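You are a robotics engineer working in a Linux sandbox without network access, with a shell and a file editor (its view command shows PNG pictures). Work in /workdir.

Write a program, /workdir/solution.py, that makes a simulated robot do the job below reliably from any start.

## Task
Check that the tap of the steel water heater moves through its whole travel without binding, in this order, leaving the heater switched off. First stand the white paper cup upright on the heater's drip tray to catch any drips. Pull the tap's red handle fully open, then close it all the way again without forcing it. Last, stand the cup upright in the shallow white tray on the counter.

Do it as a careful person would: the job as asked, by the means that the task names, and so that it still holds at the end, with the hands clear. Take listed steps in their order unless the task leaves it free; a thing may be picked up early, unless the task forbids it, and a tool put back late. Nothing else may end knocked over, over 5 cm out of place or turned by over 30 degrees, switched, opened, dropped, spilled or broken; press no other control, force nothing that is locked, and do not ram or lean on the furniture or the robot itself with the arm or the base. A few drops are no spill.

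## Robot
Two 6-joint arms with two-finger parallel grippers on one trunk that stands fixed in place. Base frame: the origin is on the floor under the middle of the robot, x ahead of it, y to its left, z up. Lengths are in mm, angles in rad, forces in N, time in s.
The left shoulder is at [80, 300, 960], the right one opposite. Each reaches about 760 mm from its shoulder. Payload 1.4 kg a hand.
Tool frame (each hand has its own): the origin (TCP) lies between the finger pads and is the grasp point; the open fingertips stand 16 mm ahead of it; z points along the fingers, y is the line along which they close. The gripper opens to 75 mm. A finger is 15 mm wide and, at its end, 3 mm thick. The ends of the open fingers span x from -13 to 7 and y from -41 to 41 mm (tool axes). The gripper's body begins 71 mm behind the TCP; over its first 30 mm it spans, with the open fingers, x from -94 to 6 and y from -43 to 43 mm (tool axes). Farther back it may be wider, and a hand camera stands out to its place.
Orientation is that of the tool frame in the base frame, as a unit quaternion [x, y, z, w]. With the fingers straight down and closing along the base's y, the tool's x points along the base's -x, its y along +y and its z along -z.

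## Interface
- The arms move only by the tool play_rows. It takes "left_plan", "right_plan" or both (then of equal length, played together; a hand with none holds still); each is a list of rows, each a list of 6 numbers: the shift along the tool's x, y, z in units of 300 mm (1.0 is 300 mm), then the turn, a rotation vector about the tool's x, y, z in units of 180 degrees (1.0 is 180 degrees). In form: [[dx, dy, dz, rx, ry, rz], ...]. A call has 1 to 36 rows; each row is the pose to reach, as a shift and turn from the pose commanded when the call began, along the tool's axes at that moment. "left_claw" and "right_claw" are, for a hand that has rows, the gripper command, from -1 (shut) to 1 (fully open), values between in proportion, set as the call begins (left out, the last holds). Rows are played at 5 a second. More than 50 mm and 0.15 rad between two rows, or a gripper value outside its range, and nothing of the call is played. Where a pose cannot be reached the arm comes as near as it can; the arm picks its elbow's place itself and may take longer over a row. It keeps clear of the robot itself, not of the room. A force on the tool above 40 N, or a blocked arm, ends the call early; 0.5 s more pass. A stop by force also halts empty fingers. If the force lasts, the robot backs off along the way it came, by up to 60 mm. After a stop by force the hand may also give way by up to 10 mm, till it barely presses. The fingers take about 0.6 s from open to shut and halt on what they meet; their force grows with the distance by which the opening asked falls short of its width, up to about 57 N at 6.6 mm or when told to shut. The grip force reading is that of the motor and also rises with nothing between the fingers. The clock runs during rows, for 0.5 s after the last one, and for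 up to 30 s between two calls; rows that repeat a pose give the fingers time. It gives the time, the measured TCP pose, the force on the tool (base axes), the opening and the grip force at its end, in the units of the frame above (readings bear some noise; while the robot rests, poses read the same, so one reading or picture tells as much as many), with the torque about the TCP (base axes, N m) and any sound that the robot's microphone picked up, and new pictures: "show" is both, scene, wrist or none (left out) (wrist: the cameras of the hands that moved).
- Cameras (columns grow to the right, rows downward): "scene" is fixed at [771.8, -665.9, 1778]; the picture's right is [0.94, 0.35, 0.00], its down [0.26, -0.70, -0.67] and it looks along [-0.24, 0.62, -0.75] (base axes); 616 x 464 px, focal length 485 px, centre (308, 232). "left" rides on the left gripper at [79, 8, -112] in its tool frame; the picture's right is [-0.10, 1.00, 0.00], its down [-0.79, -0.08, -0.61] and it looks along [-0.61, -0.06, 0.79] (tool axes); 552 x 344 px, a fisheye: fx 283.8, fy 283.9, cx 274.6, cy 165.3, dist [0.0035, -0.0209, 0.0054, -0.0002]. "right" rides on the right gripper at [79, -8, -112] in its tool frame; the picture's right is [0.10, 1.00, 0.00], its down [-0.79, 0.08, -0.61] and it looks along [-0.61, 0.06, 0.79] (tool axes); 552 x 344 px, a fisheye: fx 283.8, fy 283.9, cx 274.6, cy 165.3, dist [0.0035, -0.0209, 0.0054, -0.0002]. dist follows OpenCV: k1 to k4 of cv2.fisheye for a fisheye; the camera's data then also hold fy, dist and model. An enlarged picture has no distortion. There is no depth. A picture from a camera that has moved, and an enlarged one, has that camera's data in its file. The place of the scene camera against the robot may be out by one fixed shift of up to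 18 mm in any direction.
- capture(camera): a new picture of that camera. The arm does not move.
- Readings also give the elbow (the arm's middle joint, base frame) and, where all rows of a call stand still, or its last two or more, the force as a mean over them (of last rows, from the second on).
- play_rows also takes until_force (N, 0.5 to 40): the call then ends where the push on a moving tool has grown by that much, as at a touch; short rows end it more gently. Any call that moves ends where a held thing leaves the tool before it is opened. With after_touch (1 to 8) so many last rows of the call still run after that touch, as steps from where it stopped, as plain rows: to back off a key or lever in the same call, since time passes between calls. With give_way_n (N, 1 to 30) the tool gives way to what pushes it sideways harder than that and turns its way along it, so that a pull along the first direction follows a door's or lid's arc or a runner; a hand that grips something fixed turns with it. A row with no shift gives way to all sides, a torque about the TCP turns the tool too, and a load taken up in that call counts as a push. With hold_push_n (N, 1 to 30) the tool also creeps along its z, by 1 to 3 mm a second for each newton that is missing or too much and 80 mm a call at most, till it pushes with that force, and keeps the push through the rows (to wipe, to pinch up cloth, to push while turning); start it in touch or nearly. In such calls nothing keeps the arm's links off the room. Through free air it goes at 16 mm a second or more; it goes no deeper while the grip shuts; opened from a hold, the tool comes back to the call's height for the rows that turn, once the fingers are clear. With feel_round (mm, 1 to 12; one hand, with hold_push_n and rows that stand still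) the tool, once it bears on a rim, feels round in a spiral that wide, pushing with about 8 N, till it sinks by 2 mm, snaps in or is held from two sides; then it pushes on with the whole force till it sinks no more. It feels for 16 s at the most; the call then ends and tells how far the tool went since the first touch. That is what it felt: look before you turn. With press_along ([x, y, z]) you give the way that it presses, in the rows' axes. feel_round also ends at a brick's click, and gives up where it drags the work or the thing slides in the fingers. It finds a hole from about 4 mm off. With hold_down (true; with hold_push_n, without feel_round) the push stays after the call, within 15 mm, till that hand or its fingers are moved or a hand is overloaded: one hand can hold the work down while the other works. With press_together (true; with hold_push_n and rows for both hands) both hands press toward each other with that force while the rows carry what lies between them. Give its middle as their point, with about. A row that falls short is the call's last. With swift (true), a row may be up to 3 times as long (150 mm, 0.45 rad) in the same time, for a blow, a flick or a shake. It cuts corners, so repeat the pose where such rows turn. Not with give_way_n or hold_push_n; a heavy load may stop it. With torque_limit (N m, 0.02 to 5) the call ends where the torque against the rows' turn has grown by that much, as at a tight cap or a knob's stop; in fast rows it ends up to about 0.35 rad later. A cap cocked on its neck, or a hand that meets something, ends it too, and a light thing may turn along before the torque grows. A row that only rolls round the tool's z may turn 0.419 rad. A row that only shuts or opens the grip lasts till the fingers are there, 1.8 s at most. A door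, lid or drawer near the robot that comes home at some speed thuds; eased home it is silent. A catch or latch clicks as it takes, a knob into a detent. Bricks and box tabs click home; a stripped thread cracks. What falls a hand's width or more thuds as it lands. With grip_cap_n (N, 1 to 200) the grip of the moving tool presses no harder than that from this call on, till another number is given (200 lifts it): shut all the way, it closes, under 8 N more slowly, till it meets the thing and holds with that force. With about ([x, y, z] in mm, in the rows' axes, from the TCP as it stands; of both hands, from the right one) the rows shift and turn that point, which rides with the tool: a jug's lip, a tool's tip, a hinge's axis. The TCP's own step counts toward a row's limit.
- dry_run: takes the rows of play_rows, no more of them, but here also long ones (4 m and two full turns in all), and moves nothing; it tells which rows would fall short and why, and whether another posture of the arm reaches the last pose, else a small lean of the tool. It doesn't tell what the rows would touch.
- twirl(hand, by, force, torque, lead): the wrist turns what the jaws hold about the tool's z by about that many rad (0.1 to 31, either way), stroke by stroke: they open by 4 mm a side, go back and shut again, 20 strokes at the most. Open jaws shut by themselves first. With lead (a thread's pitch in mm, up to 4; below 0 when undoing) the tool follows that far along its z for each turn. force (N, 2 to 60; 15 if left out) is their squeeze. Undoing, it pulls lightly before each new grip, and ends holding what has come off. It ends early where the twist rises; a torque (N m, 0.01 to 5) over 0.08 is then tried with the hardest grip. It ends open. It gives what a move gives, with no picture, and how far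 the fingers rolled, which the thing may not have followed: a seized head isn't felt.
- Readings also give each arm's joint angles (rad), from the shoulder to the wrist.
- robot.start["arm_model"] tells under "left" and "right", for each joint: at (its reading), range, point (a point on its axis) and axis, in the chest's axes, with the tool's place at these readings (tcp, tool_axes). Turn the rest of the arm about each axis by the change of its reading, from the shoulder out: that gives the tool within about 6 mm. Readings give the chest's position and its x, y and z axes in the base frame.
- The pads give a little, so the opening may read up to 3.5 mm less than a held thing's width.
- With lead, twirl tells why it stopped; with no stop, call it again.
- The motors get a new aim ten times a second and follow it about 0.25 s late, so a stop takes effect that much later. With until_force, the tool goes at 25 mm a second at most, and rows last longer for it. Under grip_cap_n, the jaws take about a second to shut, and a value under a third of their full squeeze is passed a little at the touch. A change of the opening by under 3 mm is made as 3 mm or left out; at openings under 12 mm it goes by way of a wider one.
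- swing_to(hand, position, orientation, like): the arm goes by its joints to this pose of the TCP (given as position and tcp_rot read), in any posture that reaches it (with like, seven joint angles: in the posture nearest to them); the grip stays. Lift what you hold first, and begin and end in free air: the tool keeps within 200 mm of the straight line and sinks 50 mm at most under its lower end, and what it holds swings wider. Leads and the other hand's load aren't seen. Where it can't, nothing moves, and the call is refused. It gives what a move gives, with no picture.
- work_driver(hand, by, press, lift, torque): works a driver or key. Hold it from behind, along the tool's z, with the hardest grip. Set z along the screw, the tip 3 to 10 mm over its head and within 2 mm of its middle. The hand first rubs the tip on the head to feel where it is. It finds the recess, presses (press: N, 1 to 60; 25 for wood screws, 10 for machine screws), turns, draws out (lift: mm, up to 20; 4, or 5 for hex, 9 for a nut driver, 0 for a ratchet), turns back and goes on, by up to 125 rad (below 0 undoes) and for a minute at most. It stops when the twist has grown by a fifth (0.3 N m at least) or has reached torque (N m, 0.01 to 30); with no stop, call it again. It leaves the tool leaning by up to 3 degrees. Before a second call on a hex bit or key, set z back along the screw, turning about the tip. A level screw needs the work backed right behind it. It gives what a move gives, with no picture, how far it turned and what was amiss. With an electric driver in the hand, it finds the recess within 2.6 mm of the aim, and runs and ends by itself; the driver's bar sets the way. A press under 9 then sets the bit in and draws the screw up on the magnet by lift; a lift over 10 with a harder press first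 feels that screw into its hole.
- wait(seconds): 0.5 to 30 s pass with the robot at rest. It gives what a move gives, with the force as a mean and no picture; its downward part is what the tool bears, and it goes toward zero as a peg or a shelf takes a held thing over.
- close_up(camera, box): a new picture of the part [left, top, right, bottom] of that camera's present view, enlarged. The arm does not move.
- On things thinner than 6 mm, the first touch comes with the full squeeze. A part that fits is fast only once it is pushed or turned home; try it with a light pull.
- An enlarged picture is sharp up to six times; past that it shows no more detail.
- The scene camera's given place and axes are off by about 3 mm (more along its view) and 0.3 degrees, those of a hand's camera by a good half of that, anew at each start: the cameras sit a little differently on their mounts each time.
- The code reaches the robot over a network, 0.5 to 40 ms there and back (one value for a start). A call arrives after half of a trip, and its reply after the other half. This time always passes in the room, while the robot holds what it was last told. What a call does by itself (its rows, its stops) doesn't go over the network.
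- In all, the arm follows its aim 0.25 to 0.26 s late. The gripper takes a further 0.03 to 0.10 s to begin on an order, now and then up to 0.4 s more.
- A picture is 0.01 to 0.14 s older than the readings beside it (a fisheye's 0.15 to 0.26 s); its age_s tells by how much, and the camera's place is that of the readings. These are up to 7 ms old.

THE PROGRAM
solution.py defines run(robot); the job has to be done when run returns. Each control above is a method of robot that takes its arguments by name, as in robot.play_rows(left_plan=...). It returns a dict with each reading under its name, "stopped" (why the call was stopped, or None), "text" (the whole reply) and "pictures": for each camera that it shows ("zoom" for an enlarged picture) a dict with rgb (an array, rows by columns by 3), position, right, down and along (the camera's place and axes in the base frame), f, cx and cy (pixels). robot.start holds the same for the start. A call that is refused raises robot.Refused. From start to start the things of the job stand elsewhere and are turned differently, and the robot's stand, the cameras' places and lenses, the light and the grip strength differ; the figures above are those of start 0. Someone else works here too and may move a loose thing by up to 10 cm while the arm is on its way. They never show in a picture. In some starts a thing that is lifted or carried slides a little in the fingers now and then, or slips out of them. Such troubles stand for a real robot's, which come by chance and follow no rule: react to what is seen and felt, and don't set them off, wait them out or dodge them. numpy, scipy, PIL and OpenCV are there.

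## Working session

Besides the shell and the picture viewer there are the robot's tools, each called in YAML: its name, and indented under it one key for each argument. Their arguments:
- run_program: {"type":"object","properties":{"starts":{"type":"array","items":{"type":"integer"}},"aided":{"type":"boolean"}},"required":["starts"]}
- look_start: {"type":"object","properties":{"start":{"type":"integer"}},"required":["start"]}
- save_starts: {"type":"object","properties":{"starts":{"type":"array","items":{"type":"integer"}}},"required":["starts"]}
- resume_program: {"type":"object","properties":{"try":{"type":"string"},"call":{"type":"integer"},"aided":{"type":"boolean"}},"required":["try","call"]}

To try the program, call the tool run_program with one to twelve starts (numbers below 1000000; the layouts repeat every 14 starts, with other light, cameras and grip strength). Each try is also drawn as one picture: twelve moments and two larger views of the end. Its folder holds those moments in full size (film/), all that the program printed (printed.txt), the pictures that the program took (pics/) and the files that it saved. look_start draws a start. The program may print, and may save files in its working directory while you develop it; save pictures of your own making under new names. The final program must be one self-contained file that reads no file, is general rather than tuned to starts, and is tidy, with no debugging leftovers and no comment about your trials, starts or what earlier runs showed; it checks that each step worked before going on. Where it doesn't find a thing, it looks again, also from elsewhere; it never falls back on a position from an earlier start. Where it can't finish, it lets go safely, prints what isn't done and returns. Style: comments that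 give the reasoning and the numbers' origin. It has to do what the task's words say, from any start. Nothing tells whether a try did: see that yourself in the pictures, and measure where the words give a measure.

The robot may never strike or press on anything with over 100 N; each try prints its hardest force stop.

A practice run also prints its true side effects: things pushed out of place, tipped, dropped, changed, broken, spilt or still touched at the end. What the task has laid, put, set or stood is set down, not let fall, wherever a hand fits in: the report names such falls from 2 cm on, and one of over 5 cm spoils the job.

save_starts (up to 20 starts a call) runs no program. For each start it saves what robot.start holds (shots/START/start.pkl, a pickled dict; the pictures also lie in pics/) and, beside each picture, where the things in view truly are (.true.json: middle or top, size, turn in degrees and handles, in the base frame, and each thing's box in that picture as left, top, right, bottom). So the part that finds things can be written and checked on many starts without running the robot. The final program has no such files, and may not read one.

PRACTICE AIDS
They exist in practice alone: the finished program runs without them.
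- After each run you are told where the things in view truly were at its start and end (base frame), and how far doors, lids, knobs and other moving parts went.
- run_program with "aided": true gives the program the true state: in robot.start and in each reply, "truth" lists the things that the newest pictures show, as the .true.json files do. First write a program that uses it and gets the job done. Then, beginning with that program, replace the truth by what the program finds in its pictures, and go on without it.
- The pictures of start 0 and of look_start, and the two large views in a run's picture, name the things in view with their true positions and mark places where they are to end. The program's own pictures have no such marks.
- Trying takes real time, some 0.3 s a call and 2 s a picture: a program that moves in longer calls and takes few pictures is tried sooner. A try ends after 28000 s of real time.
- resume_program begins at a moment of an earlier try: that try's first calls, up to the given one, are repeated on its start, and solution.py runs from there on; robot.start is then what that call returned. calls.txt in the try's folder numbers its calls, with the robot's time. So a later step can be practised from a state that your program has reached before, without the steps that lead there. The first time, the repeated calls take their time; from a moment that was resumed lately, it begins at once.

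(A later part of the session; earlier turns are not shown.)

View /workdir/runs/022_start119/film.png

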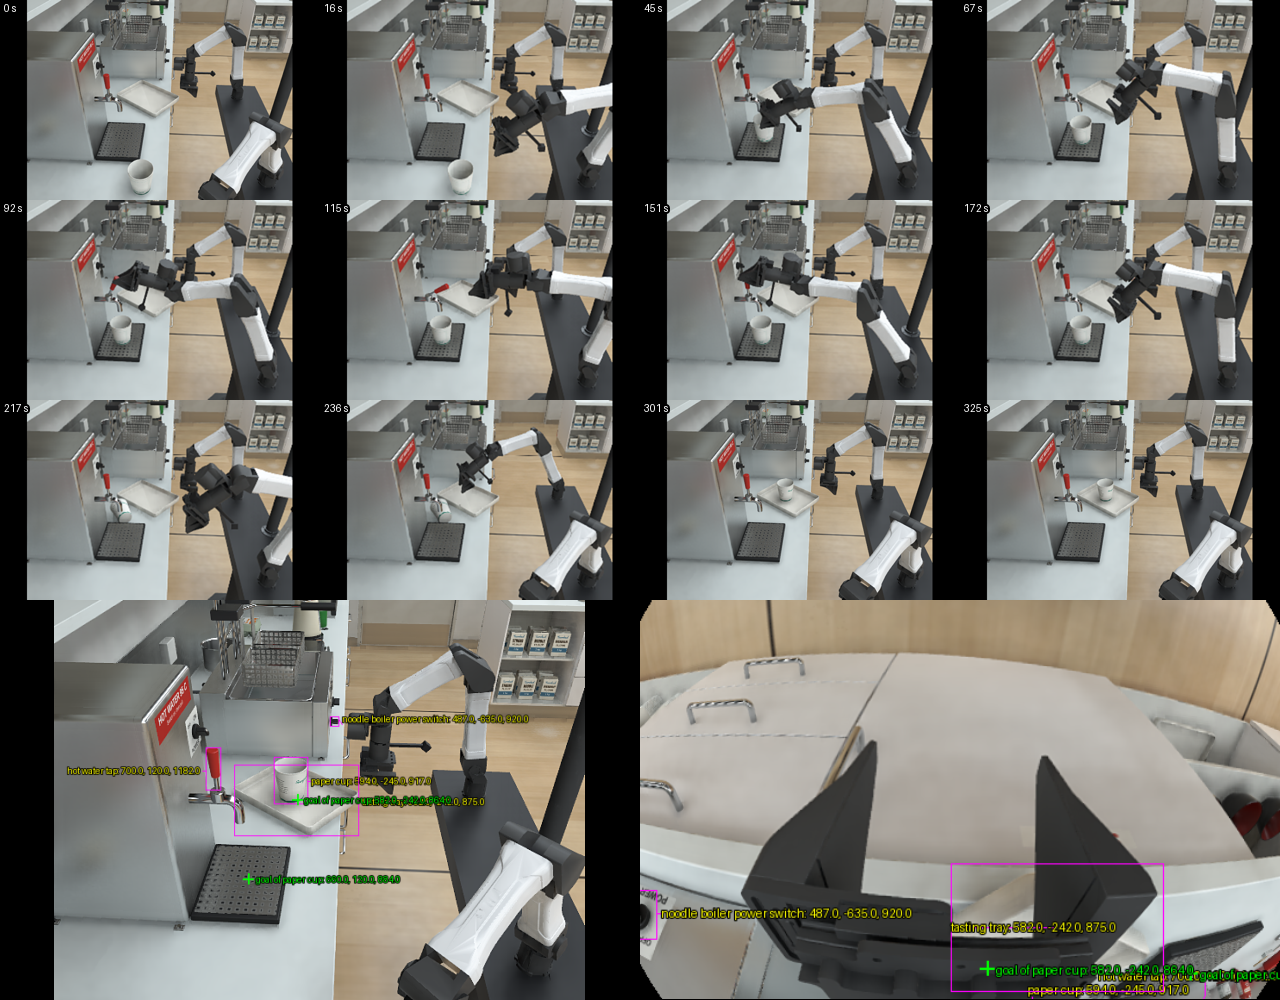

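View /workdir/runs/022_start116/film.png

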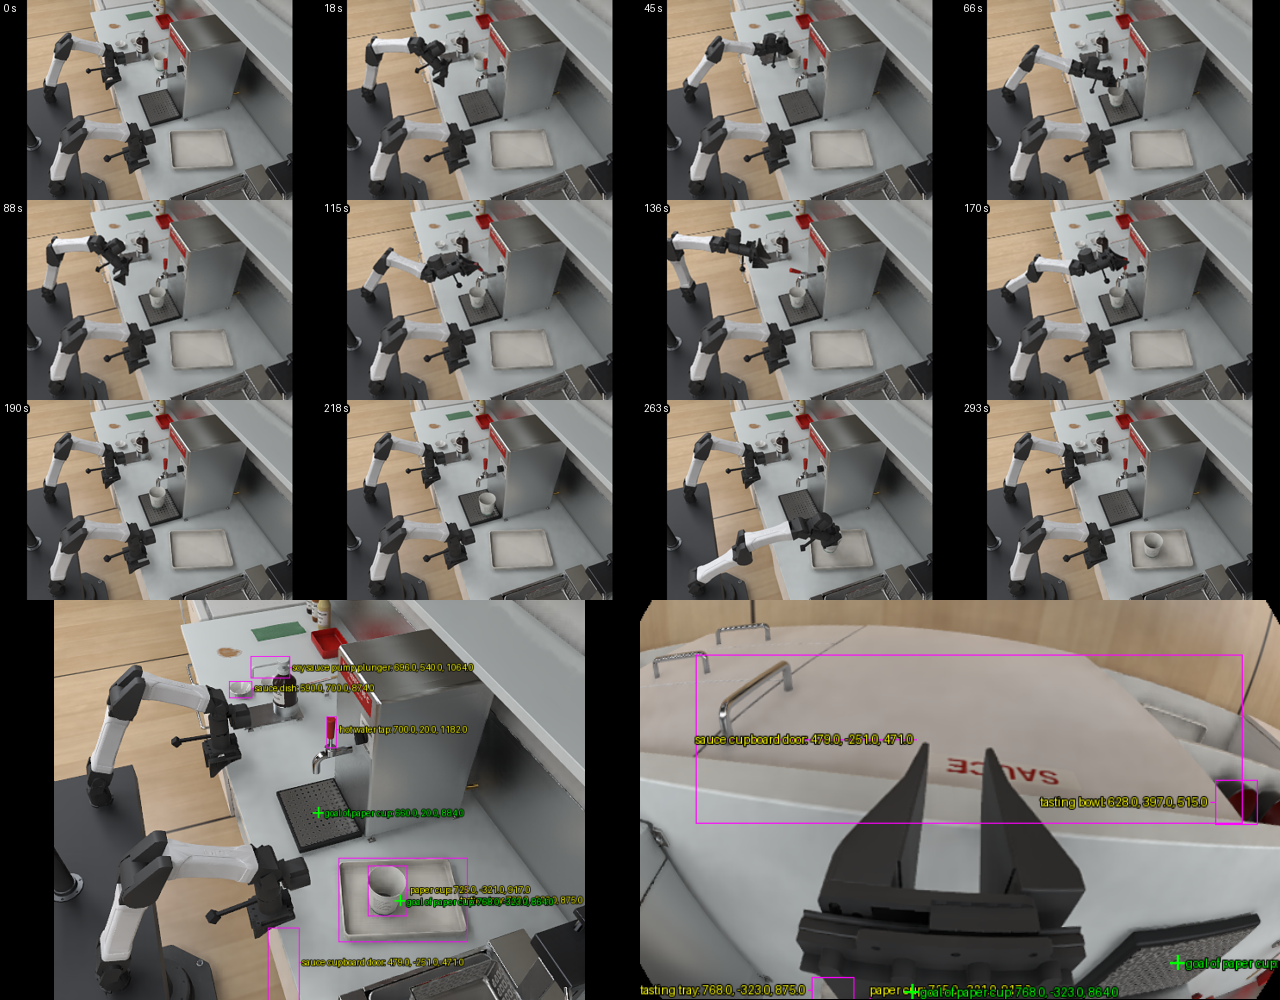

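View /workdir/runs/022_start118/film.png

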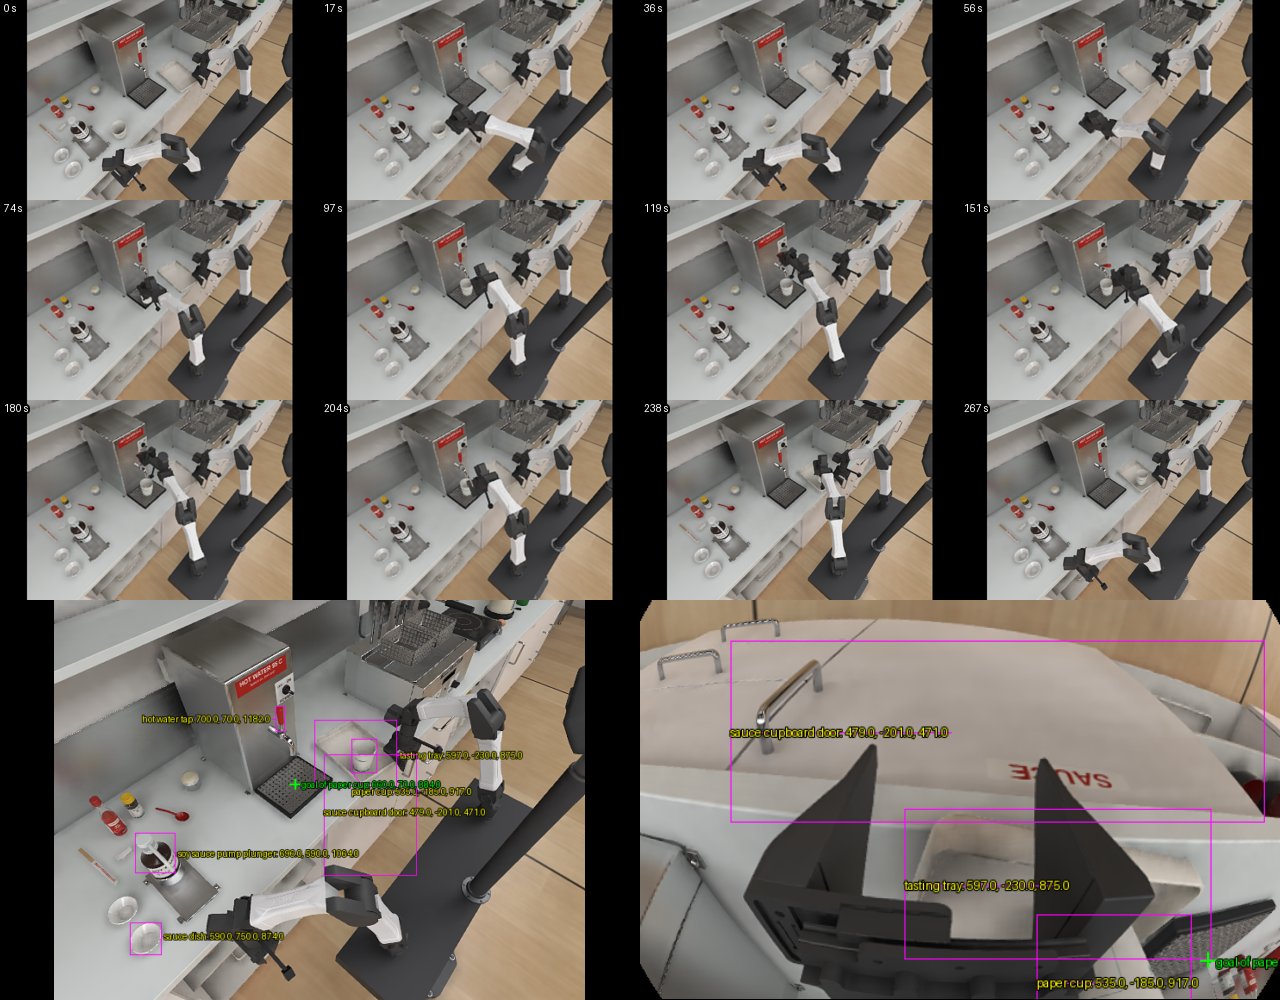

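View /workdir/runs/022_start121/film.png

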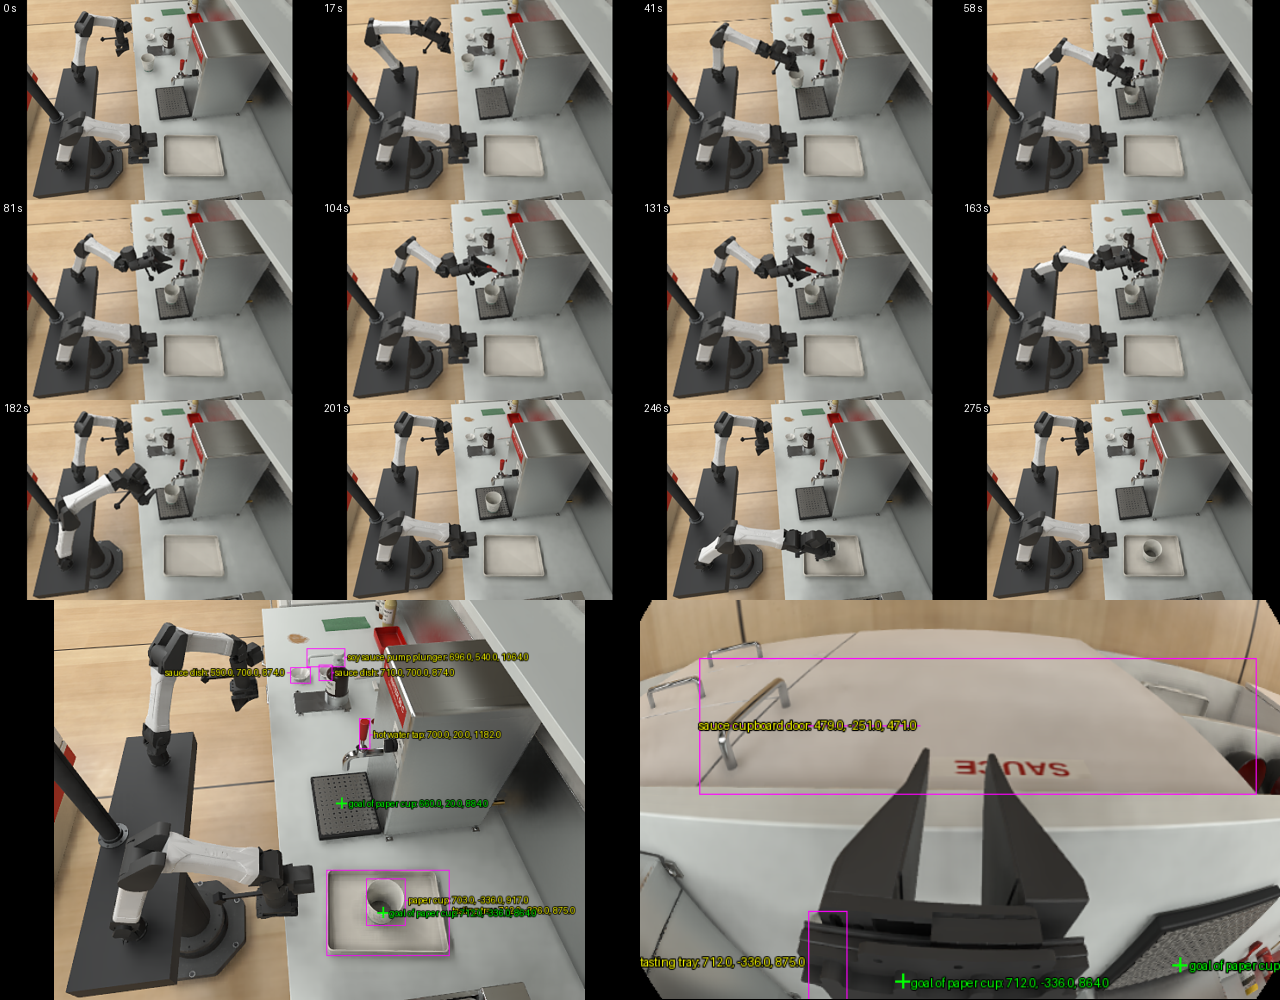

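View /workdir/runs/022_start122/film.png

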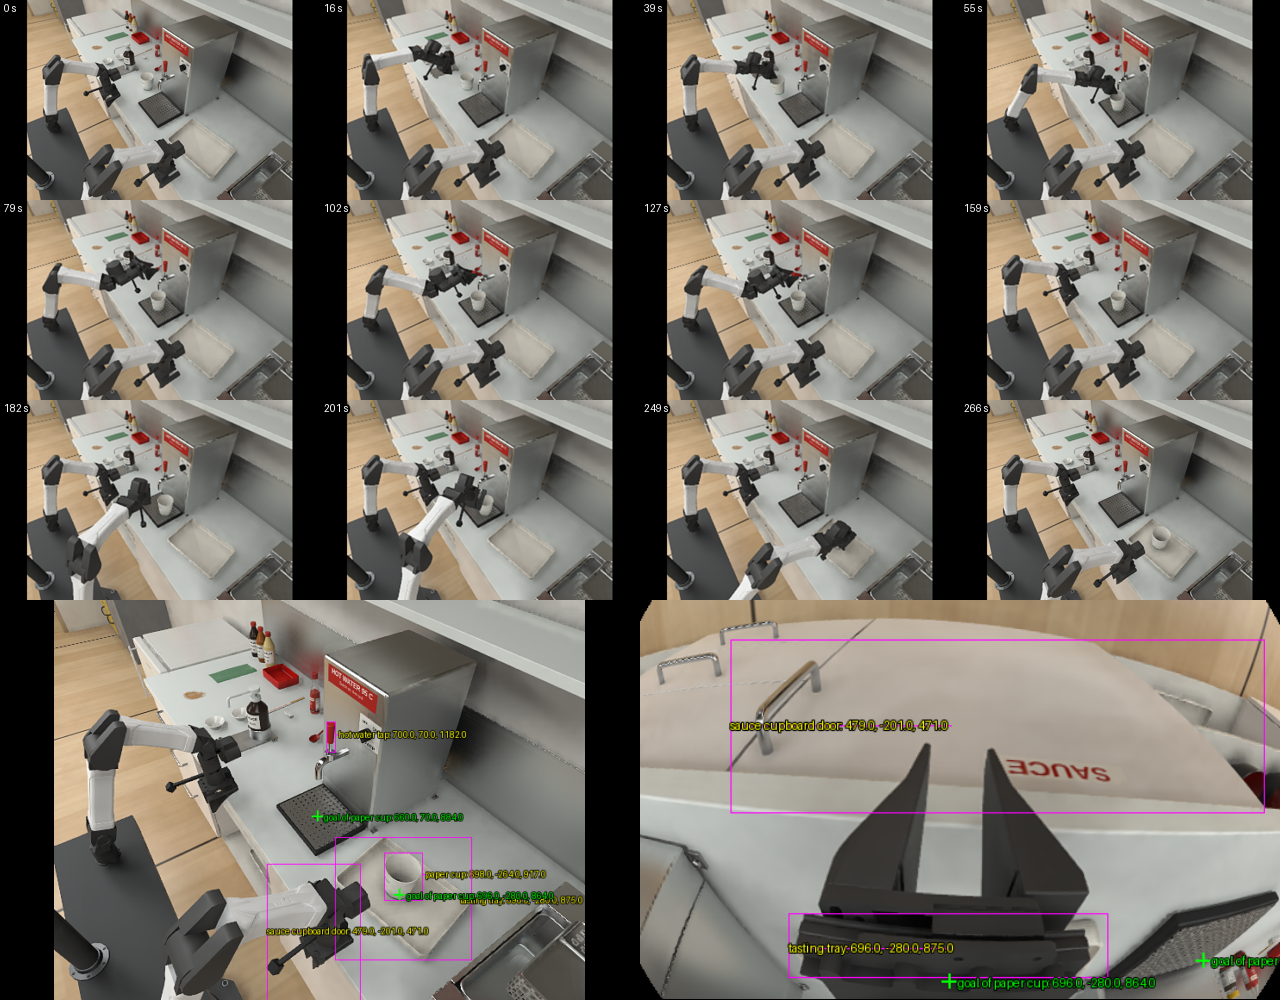

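View /workdir/runs/023_start123/film.png

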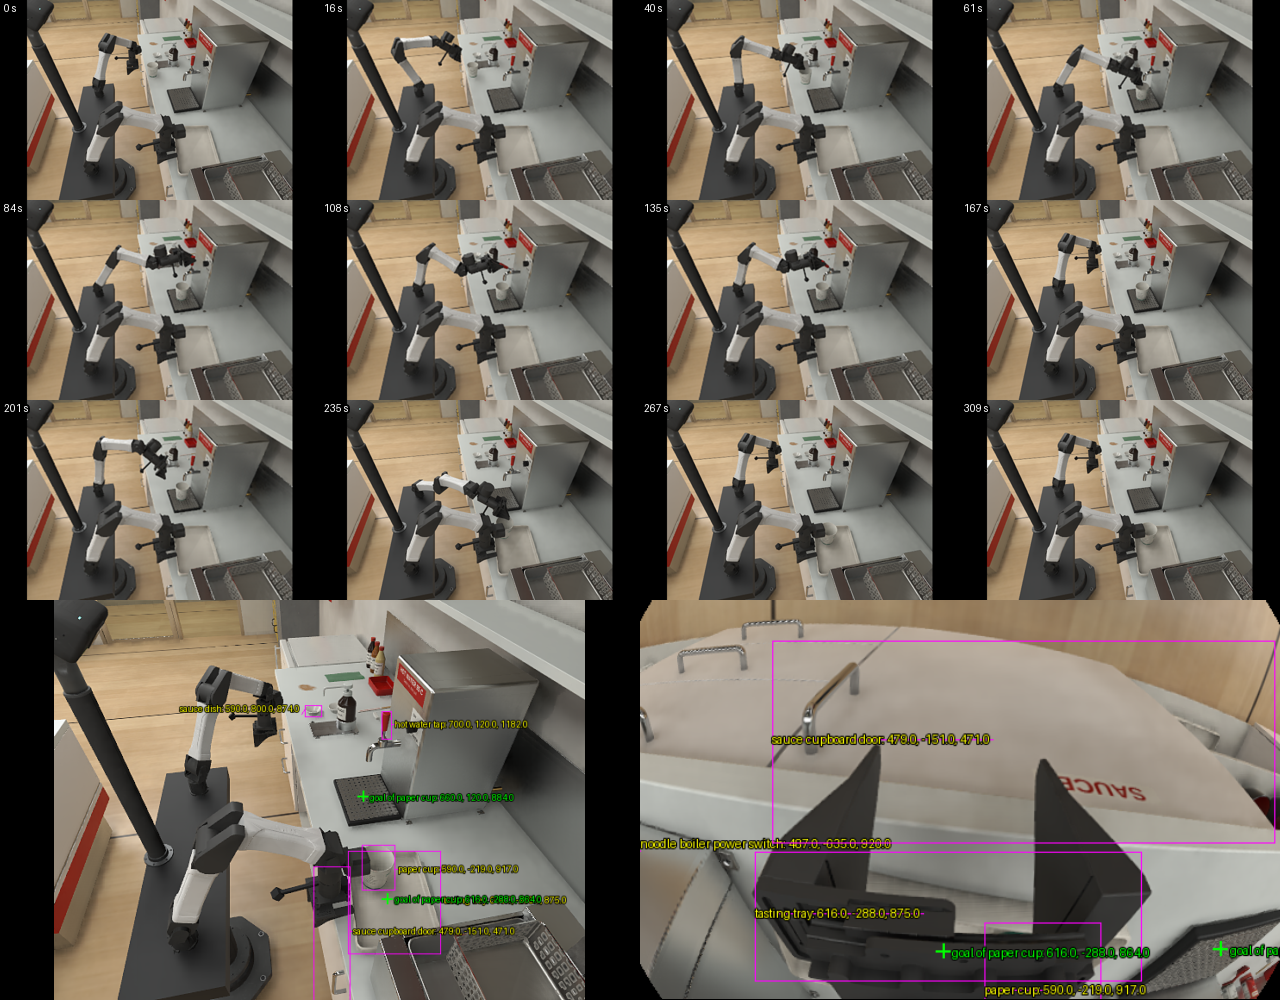

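```bash
cd /workdir && for d in runs/022_start* runs/023_start*; do echo "== $d $(cmp -s $d/solution.py solution.py && echo same-code)"; cat $d/printed.txt; done; grep -n -i "left the tool" runs/022_start119/calls.txt | cut -c1-400; sed -n 160,172p runs/022_start119/calls.txt | cut -c1-260
```

```text
== runs/022_start112 same-code
Done: the tap moved through its whole travel and is shut again.
== runs/022_start113 same-code
Done: the tap moved through its whole travel and is shut again.
== runs/022_start114 same-code
Done: the tap moved through its whole travel and is shut again.
== runs/022_start115 same-code
Done: the tap moved through its whole travel and is shut again.
== runs/022_start116 same-code
Setback: the cup is not to be seen
Done: the tap moved through its whole travel and is shut again.
== runs/022_start117 same-code
Done: the tap moved through its whole travel and is shut again.
== runs/022_start118 same-code
Setback: the cup is not to be seen
Done: the tap moved through its whole travel and is shut again.
== runs/022_start119 same-code
Setback: the left arm stopped: stopped in row 4 (left hand): the held thing left the tool; the commanded pose is now the measured one
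Done: the tap moved through its whole travel and is shut again.
== runs/022_start120 same-code
Done: the tap moved through its whole travel and is shut again.
== runs/022_start121 same-code
Setback: the cup is not to be seen
Done: the tap moved through its whole travel and is shut again.
== runs/022_start122 same-code
Setback: the cup is not to be seen
Done: the tap moved through its whole travel and is shut again.
== runs/022_start124 same-code
Done: the tap moved through its whole travel and is shut again.
== runs/023_start123 same-code
Done: the tap moved through its whole travel and is shut again.
160 257.2 s play_rows
161 258.7 s play_rows
162 258.7 s close_up
163 261.3 s play_rows
164 263.0 s play_rows
165 264.8 s play_rows
166 266.5 s play_rows
167 268.8 s play_rows
168 271.1 s play_rows
169 273.4 s play_rows
170 275.8 s play_rows
171 275.8 s capture
172 276.3 s close_up
```

```bash
cd /workdir && python3 -m py_compile solution.py && wc -l solution.py && grep -n -E "^(import|from) " solution.py; echo ---; grep -n -i -E "open\(|imwrite|imread|pickle|truth|debug|trace|TODO|earlier run|trial|start [0-9]+|sleep" solution.py; echo ---; grep -n "print(" solution.py; python3 -m pyflakes solution.py 2>&1 | head
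```

```text
1345 solution.py
6:from its readings, so its own camera corrects it, on the heater or the cup, before each grip.
11:from collections import namedtuple
12:from itertools import chain
14:import cv2
15:import numpy as np
16:from scipy.spatial.transform import Rotation
---
---
1296:                print(f"Setback: {setback}")
1337:            print("Not done: take the hands clear")
1339:            print(f"Not done: {name}")
1341:            print("Done: the tap moved through its whole travel and is shut again.")
python3.13: No module named pyflakes
```

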